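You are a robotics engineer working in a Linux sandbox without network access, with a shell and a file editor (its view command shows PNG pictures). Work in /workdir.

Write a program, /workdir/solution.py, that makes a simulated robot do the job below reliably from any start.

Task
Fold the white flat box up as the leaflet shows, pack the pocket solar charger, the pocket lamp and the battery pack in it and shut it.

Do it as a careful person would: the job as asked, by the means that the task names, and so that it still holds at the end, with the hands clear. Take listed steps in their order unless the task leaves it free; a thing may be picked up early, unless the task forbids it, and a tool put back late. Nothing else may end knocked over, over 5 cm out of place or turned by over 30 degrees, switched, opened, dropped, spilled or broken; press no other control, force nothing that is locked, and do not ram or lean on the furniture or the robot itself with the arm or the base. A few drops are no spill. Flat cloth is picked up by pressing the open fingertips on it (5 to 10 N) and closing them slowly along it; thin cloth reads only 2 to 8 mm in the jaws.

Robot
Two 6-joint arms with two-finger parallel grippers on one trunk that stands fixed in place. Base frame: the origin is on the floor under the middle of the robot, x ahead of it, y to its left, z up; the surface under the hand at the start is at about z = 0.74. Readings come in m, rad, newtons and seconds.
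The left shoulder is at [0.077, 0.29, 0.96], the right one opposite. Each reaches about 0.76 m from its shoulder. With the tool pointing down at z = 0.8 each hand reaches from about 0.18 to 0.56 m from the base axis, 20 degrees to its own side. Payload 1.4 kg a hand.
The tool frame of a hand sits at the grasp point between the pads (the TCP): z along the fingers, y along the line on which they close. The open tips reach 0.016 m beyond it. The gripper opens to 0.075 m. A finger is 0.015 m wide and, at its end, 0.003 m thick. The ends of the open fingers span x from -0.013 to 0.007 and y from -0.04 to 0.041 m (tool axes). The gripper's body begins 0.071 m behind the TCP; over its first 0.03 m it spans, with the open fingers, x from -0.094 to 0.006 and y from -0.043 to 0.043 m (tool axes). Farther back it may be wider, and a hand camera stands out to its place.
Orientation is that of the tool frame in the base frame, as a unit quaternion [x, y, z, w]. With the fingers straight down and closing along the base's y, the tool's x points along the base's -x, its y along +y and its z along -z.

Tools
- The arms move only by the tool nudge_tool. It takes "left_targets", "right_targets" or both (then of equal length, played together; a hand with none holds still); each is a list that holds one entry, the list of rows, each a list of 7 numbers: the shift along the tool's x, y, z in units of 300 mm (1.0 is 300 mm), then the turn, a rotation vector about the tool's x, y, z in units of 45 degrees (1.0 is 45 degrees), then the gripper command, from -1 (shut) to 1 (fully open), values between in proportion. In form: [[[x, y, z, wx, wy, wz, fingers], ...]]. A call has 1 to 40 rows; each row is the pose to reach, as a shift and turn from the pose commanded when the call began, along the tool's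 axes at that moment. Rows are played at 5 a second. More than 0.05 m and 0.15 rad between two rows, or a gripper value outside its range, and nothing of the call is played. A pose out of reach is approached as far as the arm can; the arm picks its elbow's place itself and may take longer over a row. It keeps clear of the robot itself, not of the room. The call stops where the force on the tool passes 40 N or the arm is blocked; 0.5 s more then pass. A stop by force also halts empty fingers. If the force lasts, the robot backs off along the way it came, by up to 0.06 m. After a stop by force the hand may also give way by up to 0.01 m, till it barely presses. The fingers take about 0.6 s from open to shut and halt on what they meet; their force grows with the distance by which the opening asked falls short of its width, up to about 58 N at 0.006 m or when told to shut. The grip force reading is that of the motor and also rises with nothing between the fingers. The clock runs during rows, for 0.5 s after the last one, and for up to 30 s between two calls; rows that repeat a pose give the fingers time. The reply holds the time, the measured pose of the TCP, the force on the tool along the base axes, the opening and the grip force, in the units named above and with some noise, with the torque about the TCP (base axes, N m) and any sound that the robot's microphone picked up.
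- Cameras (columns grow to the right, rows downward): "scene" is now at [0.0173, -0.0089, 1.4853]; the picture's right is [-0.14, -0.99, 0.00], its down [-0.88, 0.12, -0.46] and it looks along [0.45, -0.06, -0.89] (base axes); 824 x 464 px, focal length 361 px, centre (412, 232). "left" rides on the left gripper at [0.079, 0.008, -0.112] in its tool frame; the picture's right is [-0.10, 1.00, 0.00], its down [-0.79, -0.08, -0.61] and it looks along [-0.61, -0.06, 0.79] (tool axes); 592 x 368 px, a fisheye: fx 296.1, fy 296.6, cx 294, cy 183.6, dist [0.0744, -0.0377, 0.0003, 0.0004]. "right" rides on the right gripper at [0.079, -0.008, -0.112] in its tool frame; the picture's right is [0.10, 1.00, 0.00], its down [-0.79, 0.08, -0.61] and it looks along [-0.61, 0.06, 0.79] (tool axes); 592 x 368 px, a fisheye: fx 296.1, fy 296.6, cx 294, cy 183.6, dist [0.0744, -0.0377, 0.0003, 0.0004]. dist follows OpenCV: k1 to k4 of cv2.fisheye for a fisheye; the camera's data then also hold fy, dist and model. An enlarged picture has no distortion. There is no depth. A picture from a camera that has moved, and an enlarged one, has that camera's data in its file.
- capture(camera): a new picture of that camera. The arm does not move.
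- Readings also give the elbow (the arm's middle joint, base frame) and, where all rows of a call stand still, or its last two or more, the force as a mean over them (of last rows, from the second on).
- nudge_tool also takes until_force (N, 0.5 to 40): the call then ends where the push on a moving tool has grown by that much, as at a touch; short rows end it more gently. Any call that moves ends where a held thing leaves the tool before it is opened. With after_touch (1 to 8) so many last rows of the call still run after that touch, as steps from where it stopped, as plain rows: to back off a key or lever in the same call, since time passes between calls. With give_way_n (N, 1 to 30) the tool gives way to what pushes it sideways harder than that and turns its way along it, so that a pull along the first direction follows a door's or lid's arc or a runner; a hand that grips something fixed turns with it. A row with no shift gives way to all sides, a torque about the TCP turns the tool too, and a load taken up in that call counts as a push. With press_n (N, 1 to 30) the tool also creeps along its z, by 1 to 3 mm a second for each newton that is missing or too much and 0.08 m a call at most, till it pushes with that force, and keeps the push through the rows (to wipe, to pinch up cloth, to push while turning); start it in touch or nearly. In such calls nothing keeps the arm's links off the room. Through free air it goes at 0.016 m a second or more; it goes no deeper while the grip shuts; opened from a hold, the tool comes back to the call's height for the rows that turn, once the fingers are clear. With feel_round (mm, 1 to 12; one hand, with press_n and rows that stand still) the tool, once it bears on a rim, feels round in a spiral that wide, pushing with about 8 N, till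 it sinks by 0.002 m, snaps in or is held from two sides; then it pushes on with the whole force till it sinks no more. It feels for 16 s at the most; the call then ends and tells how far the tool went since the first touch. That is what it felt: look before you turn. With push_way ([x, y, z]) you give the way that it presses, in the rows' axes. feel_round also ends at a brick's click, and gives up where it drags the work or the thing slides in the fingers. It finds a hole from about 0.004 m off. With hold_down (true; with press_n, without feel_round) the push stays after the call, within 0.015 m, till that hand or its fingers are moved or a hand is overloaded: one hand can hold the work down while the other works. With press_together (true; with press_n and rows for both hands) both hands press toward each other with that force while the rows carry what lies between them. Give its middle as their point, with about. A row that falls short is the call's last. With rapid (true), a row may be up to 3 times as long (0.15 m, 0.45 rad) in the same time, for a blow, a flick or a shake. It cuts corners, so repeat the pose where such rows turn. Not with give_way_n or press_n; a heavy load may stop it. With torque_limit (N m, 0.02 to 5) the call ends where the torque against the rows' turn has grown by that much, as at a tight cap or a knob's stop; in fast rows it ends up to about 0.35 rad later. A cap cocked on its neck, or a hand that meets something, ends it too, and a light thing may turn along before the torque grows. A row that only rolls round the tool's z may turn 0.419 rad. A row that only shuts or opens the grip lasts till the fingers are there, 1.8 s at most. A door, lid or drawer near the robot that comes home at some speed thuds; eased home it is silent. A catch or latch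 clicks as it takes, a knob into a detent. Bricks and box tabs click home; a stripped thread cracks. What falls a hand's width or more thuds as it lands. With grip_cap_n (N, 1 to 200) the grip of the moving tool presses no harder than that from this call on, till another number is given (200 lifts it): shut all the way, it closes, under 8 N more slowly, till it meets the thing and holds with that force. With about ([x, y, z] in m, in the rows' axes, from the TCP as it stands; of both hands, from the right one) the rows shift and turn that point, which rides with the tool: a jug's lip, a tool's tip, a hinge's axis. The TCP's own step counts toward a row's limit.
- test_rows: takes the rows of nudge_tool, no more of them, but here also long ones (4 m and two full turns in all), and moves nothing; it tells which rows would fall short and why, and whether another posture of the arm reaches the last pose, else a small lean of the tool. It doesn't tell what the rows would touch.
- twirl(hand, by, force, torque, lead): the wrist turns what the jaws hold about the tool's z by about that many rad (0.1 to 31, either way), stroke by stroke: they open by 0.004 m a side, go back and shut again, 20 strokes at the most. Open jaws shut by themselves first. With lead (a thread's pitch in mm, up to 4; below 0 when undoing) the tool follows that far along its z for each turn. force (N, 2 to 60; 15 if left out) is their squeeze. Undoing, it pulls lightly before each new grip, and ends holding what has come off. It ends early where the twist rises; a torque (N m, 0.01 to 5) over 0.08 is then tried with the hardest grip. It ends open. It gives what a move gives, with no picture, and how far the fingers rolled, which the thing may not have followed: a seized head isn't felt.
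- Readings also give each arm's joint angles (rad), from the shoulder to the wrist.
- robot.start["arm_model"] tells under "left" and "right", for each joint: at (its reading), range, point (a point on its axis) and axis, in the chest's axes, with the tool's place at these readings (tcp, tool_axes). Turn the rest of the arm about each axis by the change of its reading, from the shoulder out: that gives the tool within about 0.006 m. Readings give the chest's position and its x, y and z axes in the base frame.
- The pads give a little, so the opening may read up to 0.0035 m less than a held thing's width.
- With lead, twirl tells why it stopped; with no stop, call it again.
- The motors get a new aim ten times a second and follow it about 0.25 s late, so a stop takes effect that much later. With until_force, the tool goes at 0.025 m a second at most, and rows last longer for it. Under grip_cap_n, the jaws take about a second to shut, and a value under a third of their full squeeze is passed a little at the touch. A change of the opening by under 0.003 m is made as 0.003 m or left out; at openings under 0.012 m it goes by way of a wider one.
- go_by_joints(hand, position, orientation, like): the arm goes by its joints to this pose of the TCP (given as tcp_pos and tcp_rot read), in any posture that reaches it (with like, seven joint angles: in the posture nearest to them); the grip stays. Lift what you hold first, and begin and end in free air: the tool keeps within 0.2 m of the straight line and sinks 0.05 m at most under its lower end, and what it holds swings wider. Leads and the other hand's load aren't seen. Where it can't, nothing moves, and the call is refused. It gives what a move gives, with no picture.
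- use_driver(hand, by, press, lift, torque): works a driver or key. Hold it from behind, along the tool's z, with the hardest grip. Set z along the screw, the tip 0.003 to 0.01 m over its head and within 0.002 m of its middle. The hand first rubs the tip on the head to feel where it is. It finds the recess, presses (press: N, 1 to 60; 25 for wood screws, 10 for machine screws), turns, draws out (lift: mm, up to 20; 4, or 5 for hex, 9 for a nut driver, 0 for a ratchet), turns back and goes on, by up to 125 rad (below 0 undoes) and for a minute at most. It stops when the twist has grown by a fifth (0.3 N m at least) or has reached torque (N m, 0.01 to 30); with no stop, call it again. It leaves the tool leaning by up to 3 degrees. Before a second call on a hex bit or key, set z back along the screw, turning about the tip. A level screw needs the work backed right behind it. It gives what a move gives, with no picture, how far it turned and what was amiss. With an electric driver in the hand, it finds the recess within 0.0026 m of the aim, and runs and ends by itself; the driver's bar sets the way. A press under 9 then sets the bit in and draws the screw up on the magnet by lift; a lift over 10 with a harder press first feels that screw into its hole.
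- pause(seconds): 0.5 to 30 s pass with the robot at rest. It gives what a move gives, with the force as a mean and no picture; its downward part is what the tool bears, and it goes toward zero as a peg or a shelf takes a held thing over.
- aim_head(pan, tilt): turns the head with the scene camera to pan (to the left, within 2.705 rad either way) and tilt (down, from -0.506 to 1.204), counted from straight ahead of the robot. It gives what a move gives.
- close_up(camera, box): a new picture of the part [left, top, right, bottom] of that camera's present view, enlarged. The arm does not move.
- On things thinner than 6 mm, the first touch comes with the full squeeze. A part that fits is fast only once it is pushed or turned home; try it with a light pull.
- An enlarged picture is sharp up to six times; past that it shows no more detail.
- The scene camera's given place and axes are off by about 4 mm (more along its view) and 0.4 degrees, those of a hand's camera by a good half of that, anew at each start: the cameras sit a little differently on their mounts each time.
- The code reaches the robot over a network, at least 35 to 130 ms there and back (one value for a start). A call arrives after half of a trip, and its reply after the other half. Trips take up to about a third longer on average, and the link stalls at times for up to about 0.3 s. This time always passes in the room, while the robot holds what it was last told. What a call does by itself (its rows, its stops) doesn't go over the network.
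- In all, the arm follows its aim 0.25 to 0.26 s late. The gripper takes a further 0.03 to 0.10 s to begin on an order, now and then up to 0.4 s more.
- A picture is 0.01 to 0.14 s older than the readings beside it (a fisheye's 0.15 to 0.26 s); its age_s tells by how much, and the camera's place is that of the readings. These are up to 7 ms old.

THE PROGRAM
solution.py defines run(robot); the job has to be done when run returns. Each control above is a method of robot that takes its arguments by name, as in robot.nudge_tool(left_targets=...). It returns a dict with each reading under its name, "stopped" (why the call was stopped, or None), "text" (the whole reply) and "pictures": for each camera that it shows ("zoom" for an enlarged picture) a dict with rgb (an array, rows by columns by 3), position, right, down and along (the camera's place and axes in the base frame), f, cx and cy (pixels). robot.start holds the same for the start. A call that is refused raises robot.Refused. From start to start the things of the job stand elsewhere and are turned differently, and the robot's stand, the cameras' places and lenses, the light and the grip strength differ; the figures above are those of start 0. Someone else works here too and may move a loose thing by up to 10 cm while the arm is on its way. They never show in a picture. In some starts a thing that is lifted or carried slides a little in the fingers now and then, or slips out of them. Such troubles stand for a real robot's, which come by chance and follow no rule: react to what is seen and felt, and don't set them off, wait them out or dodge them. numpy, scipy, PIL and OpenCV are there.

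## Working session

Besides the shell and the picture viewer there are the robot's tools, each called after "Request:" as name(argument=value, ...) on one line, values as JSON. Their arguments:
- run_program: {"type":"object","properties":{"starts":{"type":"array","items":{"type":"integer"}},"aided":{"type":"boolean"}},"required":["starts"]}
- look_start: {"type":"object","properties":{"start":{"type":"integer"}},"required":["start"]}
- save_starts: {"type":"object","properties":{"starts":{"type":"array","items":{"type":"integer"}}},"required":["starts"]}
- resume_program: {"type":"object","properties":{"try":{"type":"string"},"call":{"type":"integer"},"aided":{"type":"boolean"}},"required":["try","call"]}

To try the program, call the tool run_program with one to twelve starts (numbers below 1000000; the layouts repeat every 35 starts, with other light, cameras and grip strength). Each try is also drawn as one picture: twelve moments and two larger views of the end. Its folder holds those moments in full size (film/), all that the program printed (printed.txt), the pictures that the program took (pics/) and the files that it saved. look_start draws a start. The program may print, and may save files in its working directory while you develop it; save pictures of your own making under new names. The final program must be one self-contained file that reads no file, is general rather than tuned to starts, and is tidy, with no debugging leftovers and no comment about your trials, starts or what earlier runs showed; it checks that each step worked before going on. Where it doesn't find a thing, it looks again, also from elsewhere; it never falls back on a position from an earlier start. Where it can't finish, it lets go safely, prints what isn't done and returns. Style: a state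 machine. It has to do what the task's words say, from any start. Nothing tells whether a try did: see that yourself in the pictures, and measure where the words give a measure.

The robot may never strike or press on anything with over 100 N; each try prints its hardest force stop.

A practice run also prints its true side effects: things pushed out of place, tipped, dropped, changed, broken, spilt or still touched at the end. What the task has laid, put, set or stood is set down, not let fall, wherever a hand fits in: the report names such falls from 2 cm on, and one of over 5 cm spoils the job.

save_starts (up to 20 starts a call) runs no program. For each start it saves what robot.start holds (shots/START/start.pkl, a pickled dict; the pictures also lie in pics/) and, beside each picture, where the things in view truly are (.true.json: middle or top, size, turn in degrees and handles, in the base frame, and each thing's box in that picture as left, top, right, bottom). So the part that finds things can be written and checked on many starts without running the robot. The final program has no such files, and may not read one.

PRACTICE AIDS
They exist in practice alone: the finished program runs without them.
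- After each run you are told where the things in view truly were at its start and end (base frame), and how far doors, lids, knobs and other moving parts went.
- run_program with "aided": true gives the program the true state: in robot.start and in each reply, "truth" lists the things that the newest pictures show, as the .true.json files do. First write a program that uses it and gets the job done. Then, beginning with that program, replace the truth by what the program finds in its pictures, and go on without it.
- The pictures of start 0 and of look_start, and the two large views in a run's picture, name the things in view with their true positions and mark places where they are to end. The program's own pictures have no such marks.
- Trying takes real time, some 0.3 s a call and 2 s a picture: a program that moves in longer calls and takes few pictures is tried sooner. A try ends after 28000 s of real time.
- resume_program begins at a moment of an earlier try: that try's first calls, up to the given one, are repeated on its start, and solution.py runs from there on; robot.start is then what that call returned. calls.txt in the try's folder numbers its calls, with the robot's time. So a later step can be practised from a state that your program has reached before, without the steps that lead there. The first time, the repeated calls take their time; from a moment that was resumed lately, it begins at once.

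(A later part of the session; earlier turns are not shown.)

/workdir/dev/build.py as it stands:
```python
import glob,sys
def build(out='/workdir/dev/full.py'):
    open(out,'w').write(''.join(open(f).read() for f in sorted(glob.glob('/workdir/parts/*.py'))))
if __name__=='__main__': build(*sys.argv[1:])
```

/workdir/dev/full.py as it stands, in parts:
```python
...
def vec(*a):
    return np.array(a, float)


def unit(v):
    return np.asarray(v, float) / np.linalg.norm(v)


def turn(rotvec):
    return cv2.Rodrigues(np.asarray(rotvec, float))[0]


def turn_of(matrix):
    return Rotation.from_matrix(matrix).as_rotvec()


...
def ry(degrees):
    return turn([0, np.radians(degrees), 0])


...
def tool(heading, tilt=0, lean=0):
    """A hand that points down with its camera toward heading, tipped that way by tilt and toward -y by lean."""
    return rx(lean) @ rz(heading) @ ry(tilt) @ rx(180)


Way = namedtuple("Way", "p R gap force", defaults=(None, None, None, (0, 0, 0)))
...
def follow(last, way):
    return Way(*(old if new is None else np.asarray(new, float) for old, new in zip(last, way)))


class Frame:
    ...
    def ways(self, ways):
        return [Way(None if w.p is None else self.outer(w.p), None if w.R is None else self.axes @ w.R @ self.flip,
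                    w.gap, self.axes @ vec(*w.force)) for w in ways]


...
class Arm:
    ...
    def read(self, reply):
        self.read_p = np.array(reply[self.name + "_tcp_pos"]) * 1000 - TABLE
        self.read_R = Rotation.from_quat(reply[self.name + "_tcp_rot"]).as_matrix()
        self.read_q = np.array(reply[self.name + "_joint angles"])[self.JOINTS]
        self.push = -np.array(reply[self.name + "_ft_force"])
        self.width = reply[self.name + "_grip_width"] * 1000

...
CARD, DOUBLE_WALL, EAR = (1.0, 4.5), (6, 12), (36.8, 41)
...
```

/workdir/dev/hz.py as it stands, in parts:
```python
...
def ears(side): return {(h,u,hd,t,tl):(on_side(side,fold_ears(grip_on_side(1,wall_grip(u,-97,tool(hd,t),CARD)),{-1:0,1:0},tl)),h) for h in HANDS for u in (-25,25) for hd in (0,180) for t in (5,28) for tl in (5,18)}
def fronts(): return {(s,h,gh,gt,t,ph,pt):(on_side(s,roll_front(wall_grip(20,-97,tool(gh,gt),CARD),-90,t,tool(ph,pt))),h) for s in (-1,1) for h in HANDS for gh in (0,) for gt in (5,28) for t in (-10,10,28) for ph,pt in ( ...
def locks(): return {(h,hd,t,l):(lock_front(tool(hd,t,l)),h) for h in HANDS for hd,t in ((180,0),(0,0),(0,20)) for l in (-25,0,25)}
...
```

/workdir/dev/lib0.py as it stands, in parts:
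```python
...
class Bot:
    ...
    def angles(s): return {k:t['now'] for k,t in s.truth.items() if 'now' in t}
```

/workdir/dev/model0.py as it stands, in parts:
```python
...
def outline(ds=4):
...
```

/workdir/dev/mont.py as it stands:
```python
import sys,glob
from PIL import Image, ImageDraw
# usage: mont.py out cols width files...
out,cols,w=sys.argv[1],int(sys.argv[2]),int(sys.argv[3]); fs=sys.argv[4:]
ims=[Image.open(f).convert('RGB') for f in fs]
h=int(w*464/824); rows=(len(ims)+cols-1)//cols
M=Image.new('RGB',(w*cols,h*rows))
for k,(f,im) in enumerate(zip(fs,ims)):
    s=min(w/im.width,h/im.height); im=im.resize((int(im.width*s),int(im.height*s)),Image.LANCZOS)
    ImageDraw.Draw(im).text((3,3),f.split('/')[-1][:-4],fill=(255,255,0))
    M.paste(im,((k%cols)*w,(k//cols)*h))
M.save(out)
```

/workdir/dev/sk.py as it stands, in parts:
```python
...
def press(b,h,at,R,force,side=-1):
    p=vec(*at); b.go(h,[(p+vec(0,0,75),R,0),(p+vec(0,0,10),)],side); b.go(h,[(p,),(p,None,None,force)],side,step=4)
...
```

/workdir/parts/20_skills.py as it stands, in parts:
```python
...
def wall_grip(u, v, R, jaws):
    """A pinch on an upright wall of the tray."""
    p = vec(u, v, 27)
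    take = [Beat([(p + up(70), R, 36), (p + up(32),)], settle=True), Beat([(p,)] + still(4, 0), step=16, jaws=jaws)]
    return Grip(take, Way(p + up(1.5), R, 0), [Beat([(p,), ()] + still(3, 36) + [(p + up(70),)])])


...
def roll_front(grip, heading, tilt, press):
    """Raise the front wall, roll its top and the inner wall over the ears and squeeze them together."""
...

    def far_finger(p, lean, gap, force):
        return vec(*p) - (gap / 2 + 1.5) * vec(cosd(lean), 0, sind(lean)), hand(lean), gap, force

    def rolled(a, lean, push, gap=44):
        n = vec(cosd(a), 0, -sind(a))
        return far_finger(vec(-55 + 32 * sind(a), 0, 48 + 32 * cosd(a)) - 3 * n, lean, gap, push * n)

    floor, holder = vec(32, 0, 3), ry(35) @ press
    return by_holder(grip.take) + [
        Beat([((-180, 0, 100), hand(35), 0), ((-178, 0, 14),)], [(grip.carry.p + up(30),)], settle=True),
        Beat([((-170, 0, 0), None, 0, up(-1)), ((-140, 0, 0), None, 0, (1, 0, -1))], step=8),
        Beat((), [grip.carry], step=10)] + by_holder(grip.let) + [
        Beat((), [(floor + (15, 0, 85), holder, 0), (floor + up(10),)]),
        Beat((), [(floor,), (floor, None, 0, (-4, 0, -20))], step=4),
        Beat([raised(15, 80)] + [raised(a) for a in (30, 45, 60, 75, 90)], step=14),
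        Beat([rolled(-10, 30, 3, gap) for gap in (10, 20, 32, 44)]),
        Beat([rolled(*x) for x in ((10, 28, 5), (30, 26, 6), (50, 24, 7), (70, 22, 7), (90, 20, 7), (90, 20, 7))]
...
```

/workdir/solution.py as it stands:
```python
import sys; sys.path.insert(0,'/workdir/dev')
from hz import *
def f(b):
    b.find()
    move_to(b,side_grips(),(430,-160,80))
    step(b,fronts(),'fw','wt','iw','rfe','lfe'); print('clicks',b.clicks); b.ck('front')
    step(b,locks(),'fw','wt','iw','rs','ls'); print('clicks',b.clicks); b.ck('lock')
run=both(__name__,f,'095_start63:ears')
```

Request:
resume_program(try="095_start63", call=160, aided=true)

```text
start 63: the program ran to its end; ended at 419 s after 24 calls; force stops 0; side effects: pk box is still touched; pk box inner is still touched; picture: runs/096_start63/film.png
truly, at the start (base frame, m): white flat box middle [0.378, -0.088, 0.741], turned -90.0 degrees; pocket solar charger middle [0.356, 0.105, 0.748], turned 56.0 degrees; white flat box inside top [0.38, -0.088, 0.743], turned -90.0 degrees; pocket lamp middle [0.453, 0.107, 0.749], turned -126.0 degrees; battery pack middle [0.548, 0.113, 0.749], turned -26.0 degrees; white flat box front wall middle [0.299, -0.088, 0.741], turned to -0.0 degrees (shut 90.0, open 0.0); white flat box wall top middle [0.273, -0.088, 0.741], turned to -0.0 degrees (shut 90.0, open 0.0); white flat box inner wall middle [0.248, -0.088, 0.741], turned to -0.0 degrees (shut 90.0, open 0.0); white flat box right front ear middle [0.297, -0.207, 0.741], turned to -0.0 degrees (shut 90.0, open 0.0); white flat box right side middle [0.378, -0.207, 0.741], turned to 0.0 degrees (shut 90.0, open 0.0); white flat box left front ear middle [0.297, 0.031, 0.741],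 turned to -0.0 degrees (shut 90.0, open 0.0); white flat box back wall middle [0.458, -0.088, 0.741], turned to -0.0 degrees (shut 90.0, open 0.0); white flat box left side middle [0.378, 0.031, 0.741], turned to 0.0 degrees (shut 90.0, open 0.0); white flat box right back ear middle [0.457, -0.207, 0.741], turned to 0.0 degrees (shut 90.0, open 0.0); white flat box left back ear middle [0.457, 0.031, 0.741], turned to 0.0 degrees (shut 90.0, open 0.0); white flat box lid middle [0.532, -0.088, 0.741], turned to -0.0 degrees (shut 90.0, open 0.0)
truly, at the end (base frame, m): white flat box middle [0.427, -0.155, 0.742], turned -10.0 degrees; pocket solar charger middle [0.319, 0.172, 0.748], turned 90.0 degrees; white flat box inside top [0.428, -0.153, 0.744], turned -10.0 degrees; pocket lamp middle [0.408, 0.175, 0.749], turned -90.0 degrees; battery pack middle [0.533, 0.133, 0.749], turned -59.0 degrees; white flat box inner wall middle [0.404, -0.283, 0.749], turned to 1.6 degrees (shut 90.0, open 0.0); white flat box back wall middle [0.441, -0.077, 0.742], turned to 0.4 degrees (shut 90.0, open 0.0); white flat box wall top middle [0.409, -0.258, 0.746], turned to 2.0 degrees (shut 90.0, open 0.0); white flat box left back ear middle [0.364, -0.088, 0.767], turned to 87.4 degrees (shut 90.0, open 0.0); white flat box front wall middle [0.413, -0.233, 0.744], turned to 2.7 degrees (shut 90.0, open 0.0); white flat box right back ear middle [0.511, -0.114, 0.768], turned to 87.8 degrees (shut 90.0, open 0.0); white flat box left side middle [0.329, -0.137, 0.765], turned to 82.2 degrees (shut 90.0, open 0.0); white flat box left front ear middle [0.348, -0.196, 0.769], turned to 87.6 degrees (shut 90.0, open 0.0); white flat box right side middle [0.526, -0.172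, 0.765], turned to 80.7 degrees (shut 90.0, open 0.0); white flat box right front ear middle [0.489, -0.221, 0.77], turned to 87.2 degrees (shut 90.0, open 0.0); white flat box lid middle [0.454, -0.004, 0.741], turned to 0.2 degrees (shut 90.0, open 0.0)
truly, parts that move: white flat box front wall turns from 90 (shut) to 0 (open) degrees: -0 at the start, -0 to 4.4 on the way, 2.7 at the end; white flat box wall top turns from 90 (shut) to 0 (open) degrees: -0 at the start, -0 to 2 on the way, 2 at the end; white flat box inner wall turns from 90 (shut) to 0 (open) degrees: -0 at the start, -0 to 1.6 on the way, 1.6 at the end; white flat box right front ear turns from 90 (shut) to 0 (open) degrees: -0 at the start, -0.7 to 151.5 on the way, 87.2 at the end; white flat box right side turns from 90 (shut) to 0 (open) degrees: 0 at the start, 0 to 90.9 on the way, 80.7 at the end; white flat box left front ear turns from 90 (shut) to 0 (open) degrees: -0 at the start, -0.3 to 151.9 on the way, 87.6 at the end; white flat box back wall turns from 90 (shut) to 0 (open) degrees: -0 at the start, -0.2 to 0.7 on the way, 0.4 at the end; white flat box left side turns from 90 (shut) to 0 (open) degrees: 0 at the start, 0 to 90.1 on the way, 82.2 at the end
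grip (6, 'right') 20
hauled t384 r(-3 96 101) F(0 -1 0) w35.8 rfe 87 rs 81 lfe 88 ls 82 rbe 88 lbe 88 
choose (1, 'right', 0, 28, 28, -90, 38) 20
 0 t400 l(19 97 60) F(-1 -0 1) w36.0 fw 0 wt 0 iw -0 rfe 87 lfe 88 
 1 t402 l(18 95 29) F(0 0 -2) w2.0 fw 0 wt 0 iw -0 rfe 87 lfe 88 
 2 t407 l(20 97 59) F(0 1 0) w2.0 r(-178 0 14) F(1 -0 0) w0.0 fw 0 wt 0 iw -0 rfe 87 lfe 88 box (2 3 18) 0 8
 3 t409 l(20 97 59) F(0 -0 1) w2.0 r(-145 0 2) F(2 -1 -3) w0.0 fw 0 wt 0 iw -0 rfe 87 lfe 88 box (2 3 18) 0 8
 4 t410 l(20 98 33) F(0 -1 -1) w2.0 r(-145 0 2) F(3 -1 -1) w0.0 fw 4 wt 2 iw 1 rfe 87 lfe 88 box (3 4 4) 0 1
 5 t413 l(20 96 102) F(-1 -2 1) w36.0 r(-145 0 2) F(3 -0 -3) w0.0 fw 2 wt 2 iw 2 rfe 87 lfe 88 box (4 4 3) 0 1
 6 t416 l(31 -4 18) F(0 0 -1) w0.0 r(-144 0 2) F(1 -1 -2) w0.0 fw 2 wt 2 iw 2 rfe 87 lfe 88 box (5 4 3) 0 1
 STOP 183 stopped in row 8 (left hand): the arm was blocked (hand on something outside); the command
 7 t419 l(28 -2 10) F(1 -0 0) w0.0 r(-145 0 2) F(-1 -0 1) w0.0 fw 3 wt 2 iw 2 rfe 87 lfe 88 box (5 4 2) 0 1
TROUBLE at call 183 stopped in row 8 (left hand): the arm was blocked (hand on something outside); the commanded pose is now the measured one
```

```bash
cd /workdir; ls runs/096_start63/film runs/096_start63/pics | tail -30; tail -5 runs/096_start63/calls.txt | cut -c1-400
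```

```text
runs/096_start63/film:
00_197s.png
01_209s.png
02_235s.png
03_250s.png
04_267s.png
05_283s.png
06_317s.png
07_334s.png
08_355s.png
09_375s.png
10_419s.png
11_419s.png

runs/096_start63/pics:
200_zoom.json
200_zoom.png
210_zoom.json
210_zoom.png
227_zoom.json
227_zoom.png
180 410.4 s nudge_tool
181 412.6 s nudge_tool
182 416.3 s nudge_tool
183 418.9 s nudge_tool
184 419.0 s close_up
```

View /workdir/runs/096_start63/film.png

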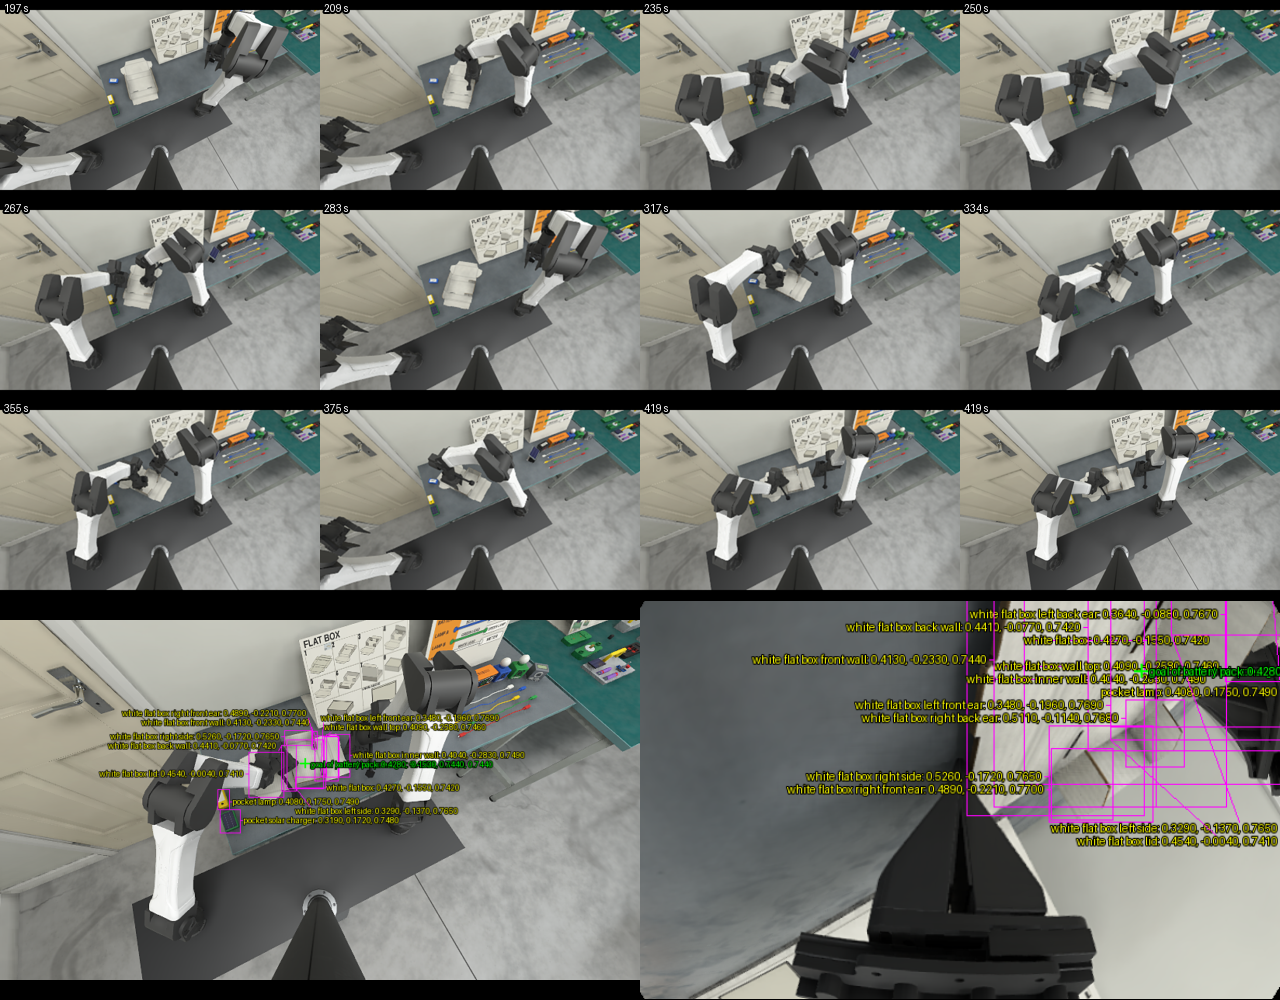

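View /workdir/runs/096_start63/pics/227_zoom.png

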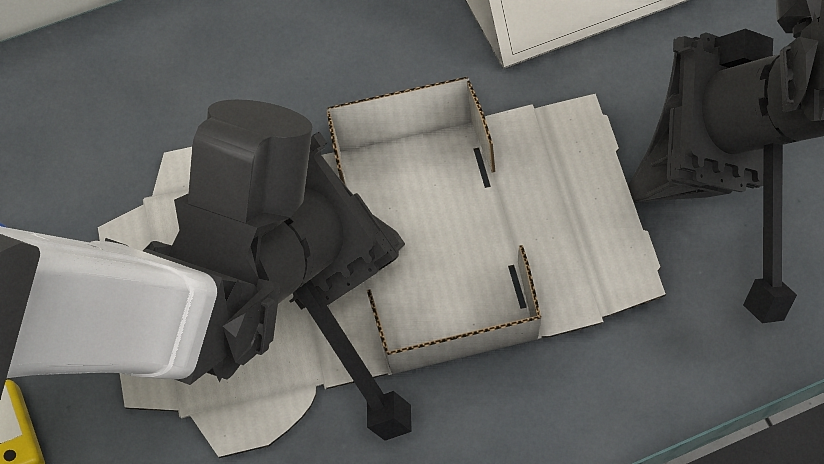

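```bash
cd /workdir; cat dev/model0.py | head -90; cat dev/rect.py
```

```text
from lib0 import *
from rect import load,project
TH=0.003
def mirror(h): return h+[(u,-v) for u,v in h[::-1]]
def flipv(p): return [(u,-v) for u,v in p[::-1]]
SIDE=[(-53.5,96.5),(-53.5,141.5),(53.5,141.5),(53.5,96.5)]
FEAR=[(-53.2,100.2),(-110.8,100.2),(-110.8,129.5),(-91.5,139.5),(-53.2,139.5)]
BEAR=[(53.2,139.5),(85.5,139.5),(105,129.5),(105,100.2),(53.2,100.2)]
WING=[(108,92),(109.5,99),(113.8,106),(122.5,114.2),(133.2,121.1),(148.2,128.7),(183,128.7),(197.5,92)]
# name: parent, pivot, axis, outline
PANELS={
 'floor':(None,(0,0),(0,0),mirror([(-56.5,96.5),(56.5,96.5)])),
 'left side':('floor',(0,96.5),(1,0),SIDE),
 'right side':('floor',(0,-96.5),(-1,0),flipv(SIDE)),
 'left front ear':('left side',(-53.2,120),(0,1),FEAR),
 'right front ear':('right side',(-53.2,-120),(0,1),flipv(FEAR)),
 'left back ear':('left side',(53.2,120),(0,-1),BEAR),
 'right back ear':('right side',(53.2,-120),(0,-1),flipv(BEAR)),
 'front wall':('floor',(-56.5,0),(0,1),mirror([(-101.5,97.8),(-61.5,97.8),(-56.5,96.5)])),
 'wall top':('front wall',(-101.5,0),(0,1),mirror([(-108.4,93.2),(-101.5,93.2)])),
 'inner wall':('wall top',(-108.4,0),(0,1),mirror([(-150.3,35.5),(-153.3,37.8),(-153.3,68.6),(-150.3,71),(-150.3,90.5),(-108.4,93.2)])),
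 'back wall':('floor',(56.5,0),(0,-1),mirror([(56.5,96.1),(101.5,96.1)])),
 'lid':('back wall',(101.5,0),(0,-1),mirror([(101.5,92),(204.6,92)])),
 'left lid wing':('lid',(153,92),(1,0),WING),
 'right lid wing':('lid',(153,-92),(-1,0),flipv(WING)),
 'lid flap':('lid',(204.6,0),(0,-1),mirror([(204.6,87),(241.5,75.2)])),
}
SLOTS=[[(-51.5,34.8),(-46.8,34.8),(-46.8,71.4),(-51.5,71.4)]]; SLOTS.append(flipv(SLOTS[0]))
def flatmask(S,us,vs):
    m=np.zeros((len(us),len(vs)),np.uint8)
    f=lambda p:np.round(A([[(v/1000-vs[0])/S,(u/1000-us[0])/S] for u,v in p])*16).astype(np.int32)
    for n,p in PANELS.items(): cv2.fillPoly(m,[f(p[3])],1,shift=4)
    for p in SLOTS: cv2.fillPoly(m,[f(p)],0,shift=4)
    return m
def outline(ds=4):
    S=0.0002; us=np.arange(-0.17,0.26,S); vs=np.arange(-0.16,0.16,S); m=flatmask(S,us,vs)
    P=[];N=[]
    for poly in [p[3] for p in PANELS.values()]+SLOTS:
        poly=A(poly,float)
        for a,b in zip(poly,np.roll(poly,-1,0)):
            L=np.linalg.norm(b-a); n=int(L/ds)
            if L<5.5: continue
            t=(b-a)/L; nn=A([t[1],-t[0]])
            for k in range(n):
                p=a+(b-a)*(k+0.5)/n
                g=lambda q:m[int(round((q[0]/1000-us[0])/S)),int(round((q[1]/1000-vs[0])/S))]
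                for sg in (1,-1):
                    if g(p-sg*nn*1) and not any(g(p+sg*nn*d) for d in (0.8,2,3,4.2)): P.append(p); N.append(sg*nn)
    P=A(P)/1000; return np.c_[P,np.full(len(P),TH)],np.c_[A(N),np.zeros(len(N))]
OP,ON=outline()
def moved(c,x):
    d=dict(c); R=rotv(x[3:]); d['position']=c['position']+x[:3]
    for k in ('right','down','along'): d[k]=R@c[k]
    return d
def camR(c): return np.c_[c['right'],c['down'],c['along']]
def bil(g,uv): 
    uv=(uv-0.5).astype(np.float32); return cv2.remap(g,uv[...,0],uv[...,1],cv2.INTER_LINEAR,borderMode=cv2.BORDER_REPLICATE)
def edges(g,uv,nrm,rng,thr,mask=None):
    ts=np.arange(-rng-2,rng+2.01,0.5); pr=bil(g,uv[:,None]+nrm[:,None]*ts[None,:,None])
    d=pr[:,:-4]-pr[:,4:]; d=d*(pr[:,:-4]>thr*0.9); tt=ts[2:-2]
    k=np.argmax(d*(1-0.3*(tt/rng)**2),1); k=np.clip(k,1,len(tt)-2); i=np.arange(len(k))
    a,b,c=d[i,k-1],d[i,k],d[i,k+1]; off=tt[k]+0.5*np.clip(0.5*(a-c)/np.minimum(a-2*b+c,-1e-3),-1,1)
    H,W=g.shape; q=uv+nrm*off[:,None]
    ok=(b>thr*0.15)&(q[:,0]>3)&(q[:,0]<W-3)&(q[:,1]>3)&(q[:,1]<H-3)
    if mask is not None: ok&=bil(mask,q)<0.5
    return off,ok
def fitcam(c,C,Rb,x0=None,rngs=(30,22,15,10,6,4,2.5,2),mask=None,prior=(0.03,0.15)):
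    g=cv2.GaussianBlur(c['rgb'].min(2).astype(np.float32),(0,0),0.6); thr=0.6*np.percentile(g,97)
    x=np.zeros(6) if x0 is None else x0.copy()
    N=ON@Rb.T; T=np.cross(N,[0,0,1]); P0=C+OP@Rb.T
    for rng in rngs:
        cc=moved(c,x); P=P0.copy(); P[:,2]-=TH*0.6*(((cc['position']-P0)*N).sum(1)>0)
        uv=project(cc,P); t=project(cc,P+T*1e-3)-uv; n=np.c_[t[:,1],-t[:,0]]; n/=np.linalg.norm(n,axis=1)[:,None]
        n*=np.sign(((project(cc,P+N*1e-3)-uv)*n).sum(1))[:,None]
        off,ok=edges(g,uv,n,rng,thr,mask)
        J=np.stack([((project(moved(c,x+e*1e-5),P)-uv)*n).sum(1)/1e-5 for e in np.eye(6)],1)
        dx=np.zeros(6); W=np.diag([prior[0]**-2]*3+[prior[1]**-2]*3)
        for it in range(8):
            r=off-J@dx; s=max(rng*0.25*(1 if it>2 else 3),0.4); w=ok/(1+(r/s)**2)**2
            H=J.T@(J*w[:,None])+W; dx=np.linalg.solve(H,J.T@(w*off)-W@x)
        x+=dx
    inl=ok&(abs(r)<1)
    return x,inl.sum(),np.sqrt(np.mean(r[inl]**2)),np.linalg.inv(H)
def draw(c,C,Rb):
    im=c['rgb'].copy()
    for u,v in project(c,C+OP@Rb.T): cv2.circle(im,(int((u-.5)*8),int((v-.5)*8)),6,(255,0,0),-1,shift=3)
    return im
import json,cv2,numpy as np,sys
sys.path.insert(0,'/workdir/dev')
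from lib0 import *
def load(f):
    c=json.load(open(f[:-4]+'.json')); c={k:(A(v) if isinstance(v,list) else v) for k,v in c.items()}
    c['rgb']=cv2.imread(f)[:,:,::-1].copy(); return c
def project(c,P):
    d=A(P)-c['position']; x=d@c['right']; y=d@c['down']; z=d@c['along']
    if c.get('model')=='fisheye':
        r=np.hypot(x,y); t=np.arctan2(r,z); k=c['dist']; t2=t*t
        s=t*(1+t2*(k[0]+t2*(k[1]+t2*(k[2]+t2*k[3]))))/np.maximum(r,1e-9)
        return np.stack([c['cx']+c['f']*x*s,c['cy']+c['fy']*y*s],-1)
    return np.stack([c['cx']+c['f']*x/z,c['cy']+c['f']*y/z],-1)
if __name__=='__main__':
    S=0.00025; yaw=-2.3; C=A([0.402,-0.12,0.743])
    us=np.arange(0.27,-0.18,-S); vs=np.arange(0.16,-0.16,-S)
    U,V=np.meshgrid(us,vs,indexing='ij'); P=C+np.stack([U,V,0*U],-1)@rz(yaw).T
    acc=np.zeros(U.shape+(3,)); w=np.zeros(U.shape)
    for n in range(2,8):
        c=load(f'runs/004_start0/pics/00{n}_zoom.png'); uv=(project(c,P)-0.5).astype(np.float32)
        im=cv2.remap(c['rgb'],uv[...,0],uv[...,1],cv2.INTER_LINEAR)
        m=(uv[...,0]>1)&(uv[...,0]<822)&(uv[...,1]>1)&(uv[...,1]<462)
        acc+=im*m[...,None]; w+=m
    im=(acc/np.maximum(w,1)[...,None]).astype(np.uint8)
    cv2.imwrite('pics/rect.png',im[:,:,::-1])
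    g=im.min(2); m=(g>125).astype(np.uint8)
    cs,hh=cv2.findContours(m,cv2.RETR_CCOMP,cv2.CHAIN_APPROX_NONE)
    for c in cs:
        if cv2.contourArea(c)>1200:
            p=cv2.approxPolyDP(c,2.5,True)[:,0]
            print(cv2.contourArea(c),[(round(float(us[b])*1000,1),round(float(vs[a])*1000,1)) for a,b in p])
    prof=im[:,540:740].mean((1,2)); prof=cv2.GaussianBlur(prof[:,None],(1,0),sigmaX=1,sigmaY=4)[:,0]
    print([(round(us[i]*1000,1),int(prof[i])) for i in range(20,len(us)-20) if prof[i]==prof[i-14:i+15].min() and 120<prof[i]<np.median(prof[max(0,i-60):i+60])-4])
    for a,b in [(1000,1150),(400,500)]:
        prof=im[a:b].mean((0,2)); prof=cv2.GaussianBlur(prof[:,None],(1,0),sigmaX=1,sigmaY=4)[:,0]
        print([(round(vs[i]*1000,1),int(prof[i])) for i in range(20,len(vs)-20) if prof[i]==prof[i-14:i+15].min() and 120<prof[i]<np.median(prof[max(0,i-60):i+60])-4])
```

```bash
cd /workdir; cat > parts/15_box.py <<'E'


# ---------------------------------------------------------------------------------------------------- the box

Panel = namedtuple("Panel", "parent pivot axis outline")
SIDES = {-1: "right", 1: "left"}


def both_halves(half):
    return half + [(u, -v) for u, v in half[::-1]]


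def make_panels():
    """The blank as it lies flat. Each panel turns up about its crease, and parents come before their children."""
    panels = {
        "floor": Panel(None, (0, 0), (0, 0), both_halves([(-56.5, 96.5), (56.5, 96.5)])),
        "front wall": Panel("floor", (-56.5, 0), (0, 1), both_halves([(-101.5, 97.8), (-61.5, 97.8), (-56.5, 96.5)])),
        "wall top": Panel("front wall", (-101.5, 0), (0, 1), both_halves([(-108.4, 93.2), (-101.5, 93.2)])),
        "inner wall": Panel("wall top", (-108.4, 0), (0, 1), both_halves(
            [(-150.3, 35.5), (-153.3, 37.8), (-153.3, 68.6), (-150.3, 71), (-150.3, 90.5), (-108.4, 93.2)])),
        "back wall": Panel("floor", (56.5, 0), (0, -1), both_halves([(56.5, 96.1), (101.5, 96.1)])),
        "lid": Panel("back wall", (101.5, 0), (0, -1), both_halves([(101.5, 92), (204.6, 92)])),
        "flap": Panel("lid", (204.6, 0), (0, -1), both_halves([(204.6, 87), (241.5, 75.2)]))}
    for side, name in SIDES.items():
        def half(*outline):
            return [(u, side * v) for u, v in outline[::side]]

        wall = name + " side"
        panels[wall] = Panel("floor", (0, side * 96.5), (side, 0),
                             half((-53.5, 96.5), (-53.5, 141.5), (53.5, 141.5), (53.5, 96.5)))
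        panels[name + " front ear"] = Panel(wall, (-53.2, 0), (0, 1), half(
            (-53.2, 100.2), (-110.8, 100.2), (-110.8, 129.5), (-91.5, 139.5), (-53.2, 139.5)))
        panels[name + " back ear"] = Panel(wall, (53.2, 0), (0, -1), half(
            (53.2, 139.5), (85.5, 139.5), (105, 129.5), (105, 100.2), (53.2, 100.2)))
        panels[name + " wing"] = Panel("lid", (0, side * 92), (side, 0), half(
            (108, 92), (109.5, 99), (113.8, 106), (122.5, 114.2), (133.2, 121.1), (148.2, 128.7), (183, 128.7), (197.5, 92)))
    return panels


PANELS = make_panels()
FLAT = dict.fromkeys(PANELS, 0.0)
THICKNESS = 3.0


def hinges(angles):
    """For each panel, the turn and the shift that take it from the flat blank to its folded place."""
    moves = {None: (np.eye(3), np.zeros(3))}
    for name, panel in PANELS.items():
        R, t = moves[panel.parent]
        step, pivot = turn(np.radians(angles[name]) * vec(*panel.axis, 0)), vec(*panel.pivot, THICKNESS / 2)
        moves[name] = R @ step, t + R @ (pivot - step @ pivot)
    return moves


def outlines(angles, height=THICKNESS / 2):
    """The corners of each panel in the box's frame. Height 0 is the card's outer face."""
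    moves = hinges(angles)
    return {name: np.insert(np.array(panel.outline, float), 2, height, 1) @ moves[name][0].T + moves[name][1]
            for name, panel in PANELS.items()}
E
python3 dev/build.py
cat > dev/hb.py <<'E'
"""hand against static panels"""
from hz import *
def cloud(gap,s0=24):
    P=[]
    for s in np.arange(s0,88,4):
        for x in np.linspace(-13-0.93*s,7,int((20+s)/5)):
            for y in (gap/2,gap/2+3+0.13*s): P+=[(x,y,-s),(x,-y,-s)]
    for x in np.linspace(-94,6,21):
        for y in np.linspace(-43,43,18):
            P.append((x,y,-87))
            if x in(-94,6) or abs(y)==43: P+=[(x,y,-s) for s in (97,107,117)]
    P+=[(x,y,-136+z) for x in np.arange(10,100,5) for y in (-12,12) for z in (-12,12)]
    return np.array(P,float)
def surface(angles,names,ds=3):
    mv=hinges(angles); out={}
    for n in names:
        o=np.array(PANELS[n].outline,np.float32); lo,hi=o.min(0),o.max(0)
        g=[(u,v,1.5) for u in np.arange(lo[0],hi[0]+1,ds) for v in np.arange(lo[1],hi[1]+1,ds) if cv2.pointPolygonTest(o,(float(u),float(v)),False)>=0]
        out[n]=np.array(g)@mv[n][0].T+mv[n][1]
    return out
from scipy.spatial import cKDTree
def check(beats,angles,names,thr=6):
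    S={n:cKDTree(p) for n,p in surface(angles,names).items()}; res={}
    for role in (0,1):
        last=Way()
        for bi,b in enumerate(beats):
            for w in b.ways[role]:
                new=follow(last,w)
                for k in ((1,) if last.p is None else (.33,.66,1)):
                    p=new.p if last.p is None else last.p+k*(new.p-last.p); R=new.R if last.p is None else last.R@turn(k*turn_of(last.R.T@new.R))
                    c=cloud(float(new.gap))@R.T+p
                    for n,t in S.items():
                        d=t.query(c,distance_upper_bound=30)[0].min()
                        if d<thr and d<res.get((role,n),(99,))[0]: res[role,n]=(round(d,1),bi)
                    if c[:,2].min()<res.get((role,'table'),(5,))[0]: res[role,'table']=(round(c[:,2].min(),1),bi)
                last=new
    return {('work','hold')[r]+':'+n:v for (r,n),v in res.items()}
SD=['right side','left side']; BE=['right back ear','left back ear']; FE=['right front ear','left front ear']; FW=['front wall','wall top','inner wall']
A1=dict(FLAT,**dict.fromkeys(SD,82)); A2=dict(A1,**dict.fromkeys(BE+FE,88)); A3=dict(FLAT,**dict.fromkeys(SD+BE+FE+FW,90))
E
cat > dev/h1.py <<'E'
from hb import *
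for t in (-10,10,28):
  for ph,pt in ((-90,-10),(-90,10),(90,10),(90,22)):
    print(t,ph,pt,check(roll_front(wall_grip(20,-97,tool(0,28),CARD),-90,t,tool(ph,pt))[5:],A2,SD+BE+FE))
for hd in (0,180):
  for gt in (5,28): print('grip',hd,gt,[check(sum(wall_grip(u,-97,tool(hd,gt),CARD)[::2],[]),A2,BE+FE) for u in (0,20,-20)])
for v in (-60,60):
  for gt in (-10,5,28): print('front',v,gt,check(sum(wall_grip(-53,v,tool(90,gt),CARD)[::2],[]),A3,SD+BE))
for k,(b,h) in locks().items():
  if h=='left': print(k,check(b,A3,SD+BE))
E
cd dev; python3 h1.py
```

```text
Traceback (most recent call last):
  File "/workdir/dev/h1.py", line 4, in <module>
    print(t,ph,pt,check(roll_front(wall_grip(20,-97,tool(0,28),CARD),-90,t,tool(ph,pt))[5:],A2,SD+BE+FE))
                  ~~~~~^^^^^^^^^^^^^^^^^^^^^^^^^^^^^^^^^^^^^^^^^^^^^^^^^^^^^^^^^^^^^^^^^^^^^^^^^^^^^^^^^
  File "/workdir/dev/hb.py", line 31, in check
    c=cloud(float(new.gap))@R.T+p
            ~~~~~^^^^^^^^^
TypeError: float() argument must be a string or a real number, not 'NoneType'
```

```bash
cd /workdir; python3 - <<'E'
s=open('parts/20_skills.py').read()
s=s.replace('''    floor, holder = vec(32, 0, 3), ry(35) @ press
''','''    floor, holder = vec(12, 0, 3) + 12 * unit(press[:, 0] * (1, 1, 0)), ry(30) @ press
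''')
open('parts/20_skills.py','w').write(s)
E
python3 dev/build.py; cd dev; sed -i 's/tool(ph,pt))\[5:\],A2/tool(ph,pt)),A2/' h1.py; python3 h1.py
```

```text
-10 -90 -10 {'work:left front ear': (np.float64(3.0), 11), 'hold:right side': (np.float64(1.0), 5), 'hold:left back ear': (np.float64(2.4), 7)}
-10 -90 10 {'work:left front ear': (np.float64(3.0), 11), 'hold:right side': (np.float64(1.0), 5)}
-10 90 10 {'work:left front ear': (np.float64(3.0), 11), 'hold:right side': (np.float64(1.0), 5)}
-10 90 22 {'work:left front ear': (np.float64(3.0), 11), 'hold:right side': (np.float64(1.0), 5)}
10 -90 -10 {'hold:right side': (np.float64(1.0), 5), 'hold:left back ear': (np.float64(2.4), 7)}
10 -90 10 {'hold:right side': (np.float64(1.0), 5)}
10 90 10 {'hold:right side': (np.float64(1.0), 5)}
10 90 22 {'hold:right side': (np.float64(1.0), 5)}
28 -90 -10 {'hold:right side': (np.float64(1.0), 5), 'hold:left back ear': (np.float64(2.4), 7)}
28 -90 10 {'hold:right side': (np.float64(1.0), 5)}
28 90 10 {'hold:right side': (np.float64(1.0), 5)}
28 90 22 {'hold:right side': (np.float64(1.0), 5)}
grip 0 5 [{}, {}, {'work:right front ear': (np.float64(5.8), 1)}]
grip 0 28 [{}, {}, {}]
grip 180 5 [{}, {'work:right back ear': (np.float64(5.8), 1)}, {}]
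grip 180 28 [{}, {}, {}]
front -60 -10 {'work:right side': (np.float64(2.6), 1)}
front -60 5 {}
front -60 28 {}
front 60 -10 {}
front 60 5 {}
front 60 28 {}
('left', 180, 0, -25) {}
('left', 180, 0, 0) {}
('left', 180, 0, 25) {}
('left', 0, 0, -25) {}
('left', 0, 0, 0) {}
('left', 0, 0, 25) {}
('left', 0, 20, -25) {}
('left', 0, 20, 0) {}
('left', 0, 20, 25) {}
```

```bash
cd /workdir; python3 - <<'E'
s=open('dev/hz.py').read()
s=s.replace("for t in (-10,10,28) for ph,pt in ((-90,10),(90,10),(-90,t+10))}","for t in (-5,10,28) for ph,pt in ((-90,5),(90,5),(-90,21))}")
s=s.replace("for gt in (-10,5,28)","for gt in (5,28)")
open('dev/hz.py','w').write(s)
E
python3 solution.py
```

```text
grip (6, 'right') 20
choose (1, 'right', 0, 28, 28, -90, 5) 10
  ! call 181 arms 15
  ! call 182 arms 15
clicks 0
choose ('right', 180, 0, -25) 20
clicks 0
dry end 188 seconds 86.4
```

Request:
resume_program(try="095_start63", call=160, aided=true)

```text
start 63: the program ran to its end; ended at 430 s after 28 calls; force stops 0; side effects: pk box is still touched; pk box front is still touched; pk box inner is still touched; picture: runs/097_start63/film.png
truly, at the start (base frame, m): white flat box middle [0.378, -0.088, 0.741], turned -90.0 degrees; pocket solar charger middle [0.356, 0.105, 0.748], turned 56.0 degrees; white flat box inside top [0.38, -0.088, 0.743], turned -90.0 degrees; pocket lamp middle [0.453, 0.107, 0.749], turned -126.0 degrees; battery pack middle [0.548, 0.113, 0.749], turned -26.0 degrees; white flat box front wall middle [0.299, -0.088, 0.741], turned to -0.0 degrees (shut 90.0, open 0.0); white flat box wall top middle [0.273, -0.088, 0.741], turned to -0.0 degrees (shut 90.0, open 0.0); white flat box inner wall middle [0.248, -0.088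, 0.741], turned to -0.0 degrees (shut 90.0, open 0.0); white flat box right front ear middle [0.297, -0.207, 0.741], turned to -0.0 degrees (shut 90.0, open 0.0); white flat box right side middle [0.378, -0.207, 0.741], turned to 0.0 degrees (shut 90.0, open 0.0); white flat box left front ear middle [0.297, 0.031, 0.741], turned to -0.0 degrees (shut 90.0, open 0.0); white flat box back wall middle [0.458, -0.088, 0.741], turned to -0.0 degrees (shut 90.0, open 0.0); white flat box left side middle [0.378, 0.031, 0.741], turned to 0.0 degrees (shut 90.0, open 0.0); white flat box right back ear middle [0.457, -0.207, 0.741], turned to 0.0 degrees (shut 90.0, open 0.0); white flat box left back ear middle [0.457, 0.031, 0.741], turned to 0.0 degrees (shut 90.0, open 0.0); white flat box lid middle [0.532, -0.088, 0.741], turned to -0.0 degrees (shut 90.0, open 0.0)
truly, at the end (base frame, m): white flat box middle [0.43, -0.156, 0.741], turned -10.0 degrees; pocket solar charger middle [0.319, 0.172, 0.748], turned 90.0 degrees; white flat box inside top [0.431, -0.155, 0.743], turned -10.0 degrees; pocket lamp middle [0.408, 0.175, 0.749], turned -90.0 degrees; battery pack middle [0.532, 0.132, 0.749], turned -59.0 degrees; white flat box wall top middle [0.421, -0.21, 0.786], turned to 95.7 degrees (shut 90.0, open 0.0); white flat box inner wall middle [0.423, -0.198, 0.765], turned to 63.2 degrees (shut 90.0, open 0.0); white flat box front wall middle [0.421, -0.213, 0.764], turned to 88.6 degrees (shut 90.0, open 0.0); white flat box left front ear middle [0.355, -0.198, 0.763], turned to 89.6 degrees (shut 90.0, open 0.0); white flat box back wall middle [0.444, -0.078, 0.741], turned to 0.2 degrees (shut 90.0, open 0.0); white flat box left back ear middle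 [0.37, -0.091, 0.763], turned to 87.4 degrees (shut 90.0, open 0.0); white flat box left side middle [0.336, -0.14, 0.764], turned to 91.3 degrees (shut 90.0, open 0.0); white flat box right back ear middle [0.509, -0.115, 0.763], turned to 87.8 degrees (shut 90.0, open 0.0); white flat box right side middle [0.525, -0.173, 0.764], turned to 91.2 degrees (shut 90.0, open 0.0); white flat box lid middle [0.456, -0.005, 0.742], turned to 0.3 degrees (shut 90.0, open 0.0); white flat box left lid wing middle [0.35, 0.015, 0.742], turned to 0.3 degrees (shut 90.0, open 0.0)
truly, parts that move: white flat box front wall turns from 90 (shut) to 0 (open) degrees: -0 at the start, -0 to 90.7 on the way, 88.6 at the end; white flat box wall top turns from 90 (shut) to 0 (open) degrees: -0 at the start, -0 to 98.9 on the way, 95.7 at the end; white flat box inner wall turns from 90 (shut) to 0 (open) degrees: -0 at the start, -0 to 63.2 on the way, 63.2 at the end; white flat box right front ear turns from 90 (shut) to 0 (open) degrees: -0 at the start, -0 to 93.5 on the way, 89.6 at the end; white flat box right side turns from 90 (shut) to 0 (open) degrees: 0 at the start, 0 to 91.6 on the way, 91.2 at the end; white flat box left front ear turns from 90 (shut) to 0 (open) degrees: -0 at the start, -0 to 93.5 on the way, 89.6 at the end; white flat box back wall turns from 90 (shut) to 0 (open) degrees: -0 at the start, -0.1 to 0.9 on the way, 0.2 at the end; white flat box left side turns from 90 (shut) to 0 (open) degrees: 0 at the start, 0 to 91.6 on the way, 91.3 at the end
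grip (6, 'right') 20
hauled t384 r(-3 95 101) F(-1 -1 0) w35.8 rfe 87 rs 81 lfe 88 ls 82 rbe 88 lbe 88 box (-1 -2 1) 0 0
choose (1, 'right', 0, 28, 28, -90, 5) 10
 0 t400 l(19 97 58) F(1 0 -0) w36.0 fw 0 wt -0 iw -0 rfe 87 lfe 88 
 1 t402 l(19 95 27) F(-0 -1 -1) w2.0 fw 0 wt -0 iw -0 rfe 87 lfe 88 
 2 t407 l(19 96 60) F(2 2 0) w2.0 r(-177 1 14) F(1 -1 0) w0.0 fw 0 wt -0 iw -0 rfe 87 lfe 88 box (1 2 20) 0 8
 3 t409 l(20 96 60) F(0 -1 0) w2.0 r(-145 -0 2) F(4 -2 -4) w0.0 fw 0 wt -0 iw -0 rfe 87 lfe 88 box (1 2 20) 0 8
 4 t410 l(20 97 33) F(-1 -0 -1) w2.0 r(-145 -0 2) F(3 -1 -3) w0.0 fw 6 wt 3 iw 2 rfe 87 lfe 88 box (1 2 6) 0 1
 5 t412 l(19 96 102) F(-0 -0 1) w36.0 r(-145 -0 2) F(3 -2 -4) w0.0 fw 2 wt 2 iw 2 rfe 87 lfe 88 box (4 2 4) 0 2
 6 t416 l(11 11 16) F(1 2 -1) w0.0 r(-144 -0 2) F(2 -0 -1) w0.0 fw 2 wt 2 iw 2 rfe 87 lfe 88 box (4 2 4) 0 2
 7 t418 l(11 16 -2) F(0 2 -17) w0.0 r(-144 -0 2) F(2 1 -1) w0.0 fw 5 wt 2 iw 2 rfe 87 lfe 88 box (5 3 1) 0 0
 8 t421 l(11 17 -2) F(-2 2 -18) w0.0 r(-58 -2 82) F(2 0 2) w0.0 fw 83 wt 7 iw 6 rfe 88 lfe 88 box (5 3 1) 0 0
 9 t422 l(11 17 -2) F(-1 2 -18) w0.0 r(-75 -2 74) F(2 -1 -1) w44.4 fw 86 wt 5 iw 4 rfe 89 lfe 89 box (5 3 1) 0 0
 10 t427 l(11 17 -2) F(-1 2 -18) w0.0 r(-40 -1 19) F(-0 -1 -5) w44.6 fw 91 wt 99 iw 30 rfe 94 lfe 94 box (5 3 1) 0 0
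 11 t430 l(11 17 -2) F(-1 2 -18) w0.0 r(-45 -1 19) F(3 -1 -6) w18.0 fw 89 wt 96 iw 63 rfe 90 lfe 90 box (5 3 1) 0 0
TROUBLE at call 187 the right jaws read 18.0 mm
```

```bash
cd /workdir; grep -n "def " dev/sk.py; awk '/def roll/,/def lock/' dev/sk.py | head -70; ls runs/097_start63/pics; grep -l "iw" runs/0[5-8]*/printed.txt | head -40
```

```text
2:def press(b,h,at,R,force,side=-1):
4:def leave(b,h,rise=75):
6:def park(b,h):
8:def side(b,s,push=13,top=16):
21:    def arc(a,f=4,r=33):
25:def ear(b,s,e,top=142,r=38,z=27,tilt=18):
27:    def at(a,w,z=z,yaw=None):
35:def shift(b,h,name,to,width):
40:def carry(b,h,to,side,tilt=28,u=10,lift=0):
46:def hinge(F,u,v,yaw=0,side=-1):
48:def tr(b,h,H,K,off=0):
50:def lift(b,h,H,L,P,K,tilt=0,to=33,G=22):
59:def follow(b,h,H,ways,f,K,limit=14):
64:def bend(b,h,H,L,F,K,top=18,amax=160,tilt=0,hold=6,lean=25):
68:    def arc(a): return (vec(0,-r*cosd(a)-3.5*sind(a),1.5+r*sind(a)-2*cosd(a)*(a<90)),R(np.interp(a,(55,90),(lean,15))))
72:def tipover(b,h,o,H,p,R,K,tilt=0,to=45,roll=1):
80:def squeeze(b,s,top=151,hold=4):
82:    def at(a,z=26,clear=0):
87:def hold(b,h,H,v,force=(0,-4,-20),z0=45,tilt=0):
89:def pinchfold(b,h,H,K,a0=45,top=120,rp=14,tilt=0,flip=0,home=None):
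96:def pushover(b,h,H,K,top=158,N=28,tilt=0,flip=0,hold=5,vi=46,r=24):
98:    def at(o,F=N,dz=0):
105:def qe(b,h):
108:def haul(b,o,to,R=GRIP,at=(-53,-62)):
114:def let(b,o,dz=0):
116:def acquire(b,h,o,H,K,flip=0,tilt=0,lift=22,lean=45):
122:def settle(b,h):
124:def holdtop(b,F=15):
128:def setlid(b,K):
133:def shut(b,K,first=True):
135:    def back(a,r=122): n=vec(-sind(a),0,cosd(a)); return (c+r*vec(cosd(a),0,sind(a))-n*5,S(40),0,n*1.5)
136:    def top(a,f=2.5,r=76): n=vec(-cosd(a),0,-sind(a)); return (vec(56.5-r*sind(a),0,46.5+r*cosd(a))-n*4,S(40-a/5),0,n*f+vec(-1,0,0))
144:def tiltlid(b,K):
148:    def back(a,r=125): n=vec(-sind(a),0,cosd(a)); return (c+r*vec(cosd(a),0,sind(a))-n*5,S(40),0,n*1.5)
151:def swing(b,h,H,H2,a,rp=14,flip=0,tilt=16):
155:def acquire(b,h,o,H,K,flip=0,tilt=0,lift=28,lean=42):
164:def pinchfold(b,h,H,K,a0=48,top=112,tilt=0,flip=0):
170:def pushover(b,h,H,K,top=158,N=28,tilt=0,flip=0,hold=5,vi=50,r=22):
172:    def at(o,F=N,dz=0):
179:def corner(bw,lid):
181:def vee(bw,lid,lean,g,F):
184:def tuck2(b,K,push=(-70,-58,-48,-42)):
186:    def top(a,f=2.5,r=70,fu=0): n=vec(-cosd(a),0,-sind(a)); return (vec(56.5-r*sind(a),0,46.5+r*cosd(a))-n*3,SS(25),0,n*f+vec(fu,0,0))
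195:def pack(b,h,name,v,width,tilt=0,u=8,back=6):
202:def sweep(b,K):
204:    def top(a,f=1.5,r=72): n=vec(-cosd(a),0,-sind(a)); return (vec(56.5-r*sind(a),0,46.5+r*cosd(a))-n*3,SS(40-a/4),0,n*f)
206:def raiselid(b,K,relax=0):
214:def raise2(b,K):
216:    def back(a,r=110,F=1.5): n=vec(-sind(a),0,cosd(a)); return (c+r*vec(cosd(a),0,sind(a))-n*5,SS(40),0,n*F)
220:    def top(a,f=1.5,r=66): n=vec(-cosd(a),0,-sind(a)); return (vec(56.5-r*sind(a),0,46.5+r*cosd(a))-n*3,SS(40-a/4),0,n*f)
225:def tuck3(b,K,s=17):
227:    def top(a,f=2.5,r=66,fu=0): n=vec(-cosd(a),0,-sind(a)); return (vec(56.5-r*sind(a),0,46.5+r*cosd(a))-n*1,SS(25),0,n*f+vec(fu,0,0))
228:    def flap(a,th,F,off=3): n=d(a+th+180); return (vec(56.5,0,46.5)+103*d(a+90)+s*d(a+90+th)-n*off,R,0,n*F)
240:def wideV(a,vi,F=2,Fv=0,g=62,roll=18,r=66,fu=0):
243:def plate(a,v,Fv=0,F=0,roll=12): return (LP(a,62,v,18),turn(ER(a)*np.radians(roll))@ry(-10)@GRIP,0,EN(a)*F+vec(0,-Fv,0))
244:def liftlid(b,K):
251:def back(a,r=110,F=1.5,v=0): n=vec(-sind(a),0,cosd(a)); return (vec(56.5,v,1.5)+r*vec(cosd(a),0,sind(a))-n*5,SS(40),0,n*F)
252:def wingsin(b,K):
261:def tuck4(b,K,s=21):
263:    def flap(a,th,F,off=3): n=d(a+th+180); return (vec(56.5,20,46.5)+103*d(a+90)+s*d(a+90+th)-n*off,R,0,n*F)
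271:def plate(a,v,Fv=0,F=0,roll=18): return (LP(a,62,v,18),turn(ER(a)*np.radians(roll))@ry(-22)@DOWN,0,EN(a)*F+vec(0,-Fv,0))
272:def tuck5(b,K,s=17,top=102,Fm=4):
274:    def lid(a,f=2.5,r=66,fu=0): n=vec(-cosd(a),0,-sind(a)); return (vec(56.5-r*sind(a),0,46.5+r*cosd(a))-n*1,SS(25),0,n*f+vec(fu,0,0))
275:    def flap(a,th,F,off=3): n=d(a+th+180); return (vec(56.5,0,46.5)+103*d(a+90)+s*d(a+90+th)-n*off,R,0,n*F)
284:def liftlid2(b,K):
293:def wingsin2(b,K):
298:def tuck4(b,K,s=21):
300:    def flap(a,th,F,off=3): n=d(a+th+180); return (vec(56.5,20,46.5)+103*d(a+90)+s*d(a+90+th)-n*off,R,0,n*F)
308:def tuck4(b,K,s=29):
310:    def flap(a,th,F,off=3,s=s): n=d(a+th+180); return (vec(56.5,10,46.5)+103*d(a+90)+s*d(a+90+th)-n*off,R,0,n*F)
318:def liftlid3(b,K,top=140):
328:def tuck4(b,K,s=24):
330:    def flap(a,th,F,off=3,s=s): n=d(a+th+180); return (vec(56.5,25,46.5)+103*d(a+90)+s*d(a+90+th)-n*off,R,0,n*F)
338:def eargrip(b,h,s,tilt=10,F=5,u=74,G=52,dv=0,dyaw=0):
345:def drag(b,h,s,p,R,to):
349:def eargrip(b,h,s,tilt=10,F=3,u=74,G=52,dv=0,dyaw=0):
201_zoom.json
201_zoom.png
210_zoom.json
210_zoom.png
231_zoom.json
231_zoom.png
runs/052_start63/printed.txt
runs/053_start63/printed.txt
runs/054_start63/printed.txt
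runs/055_start63/printed.txt
runs/056_start63/printed.txt
runs/057_start63/printed.txt
runs/058_start63/printed.txt
runs/059_start63/printed.txt
runs/060_start63/printed.txt
runs/063_start63/printed.txt
runs/064_start63/printed.txt
runs/065_start63/printed.txt
runs/066_start63/printed.txt
runs/067_start63/printed.txt
runs/068_start63/printed.txt
runs/070_start63/printed.txt
runs/071_start63/printed.txt
runs/072_start63/printed.txt
runs/073_start63/printed.txt
runs/074_start63/printed.txt
runs/075_start63/printed.txt
runs/076_start63/printed.txt
runs/078_start63/printed.txt
runs/079_start63/printed.txt
runs/080_start63/printed.txt
runs/081_start63/printed.txt
runs/082_start63/printed.txt
```

```bash
cd /workdir; cp $(ls runs/097_start63/pics/*zoom.png | tail -1) pics/a.png; python3 dev/mont.py pics/b.png 2 800 pics/a.png runs/097_start63/film/11*.png
```

```text
(no output)
```

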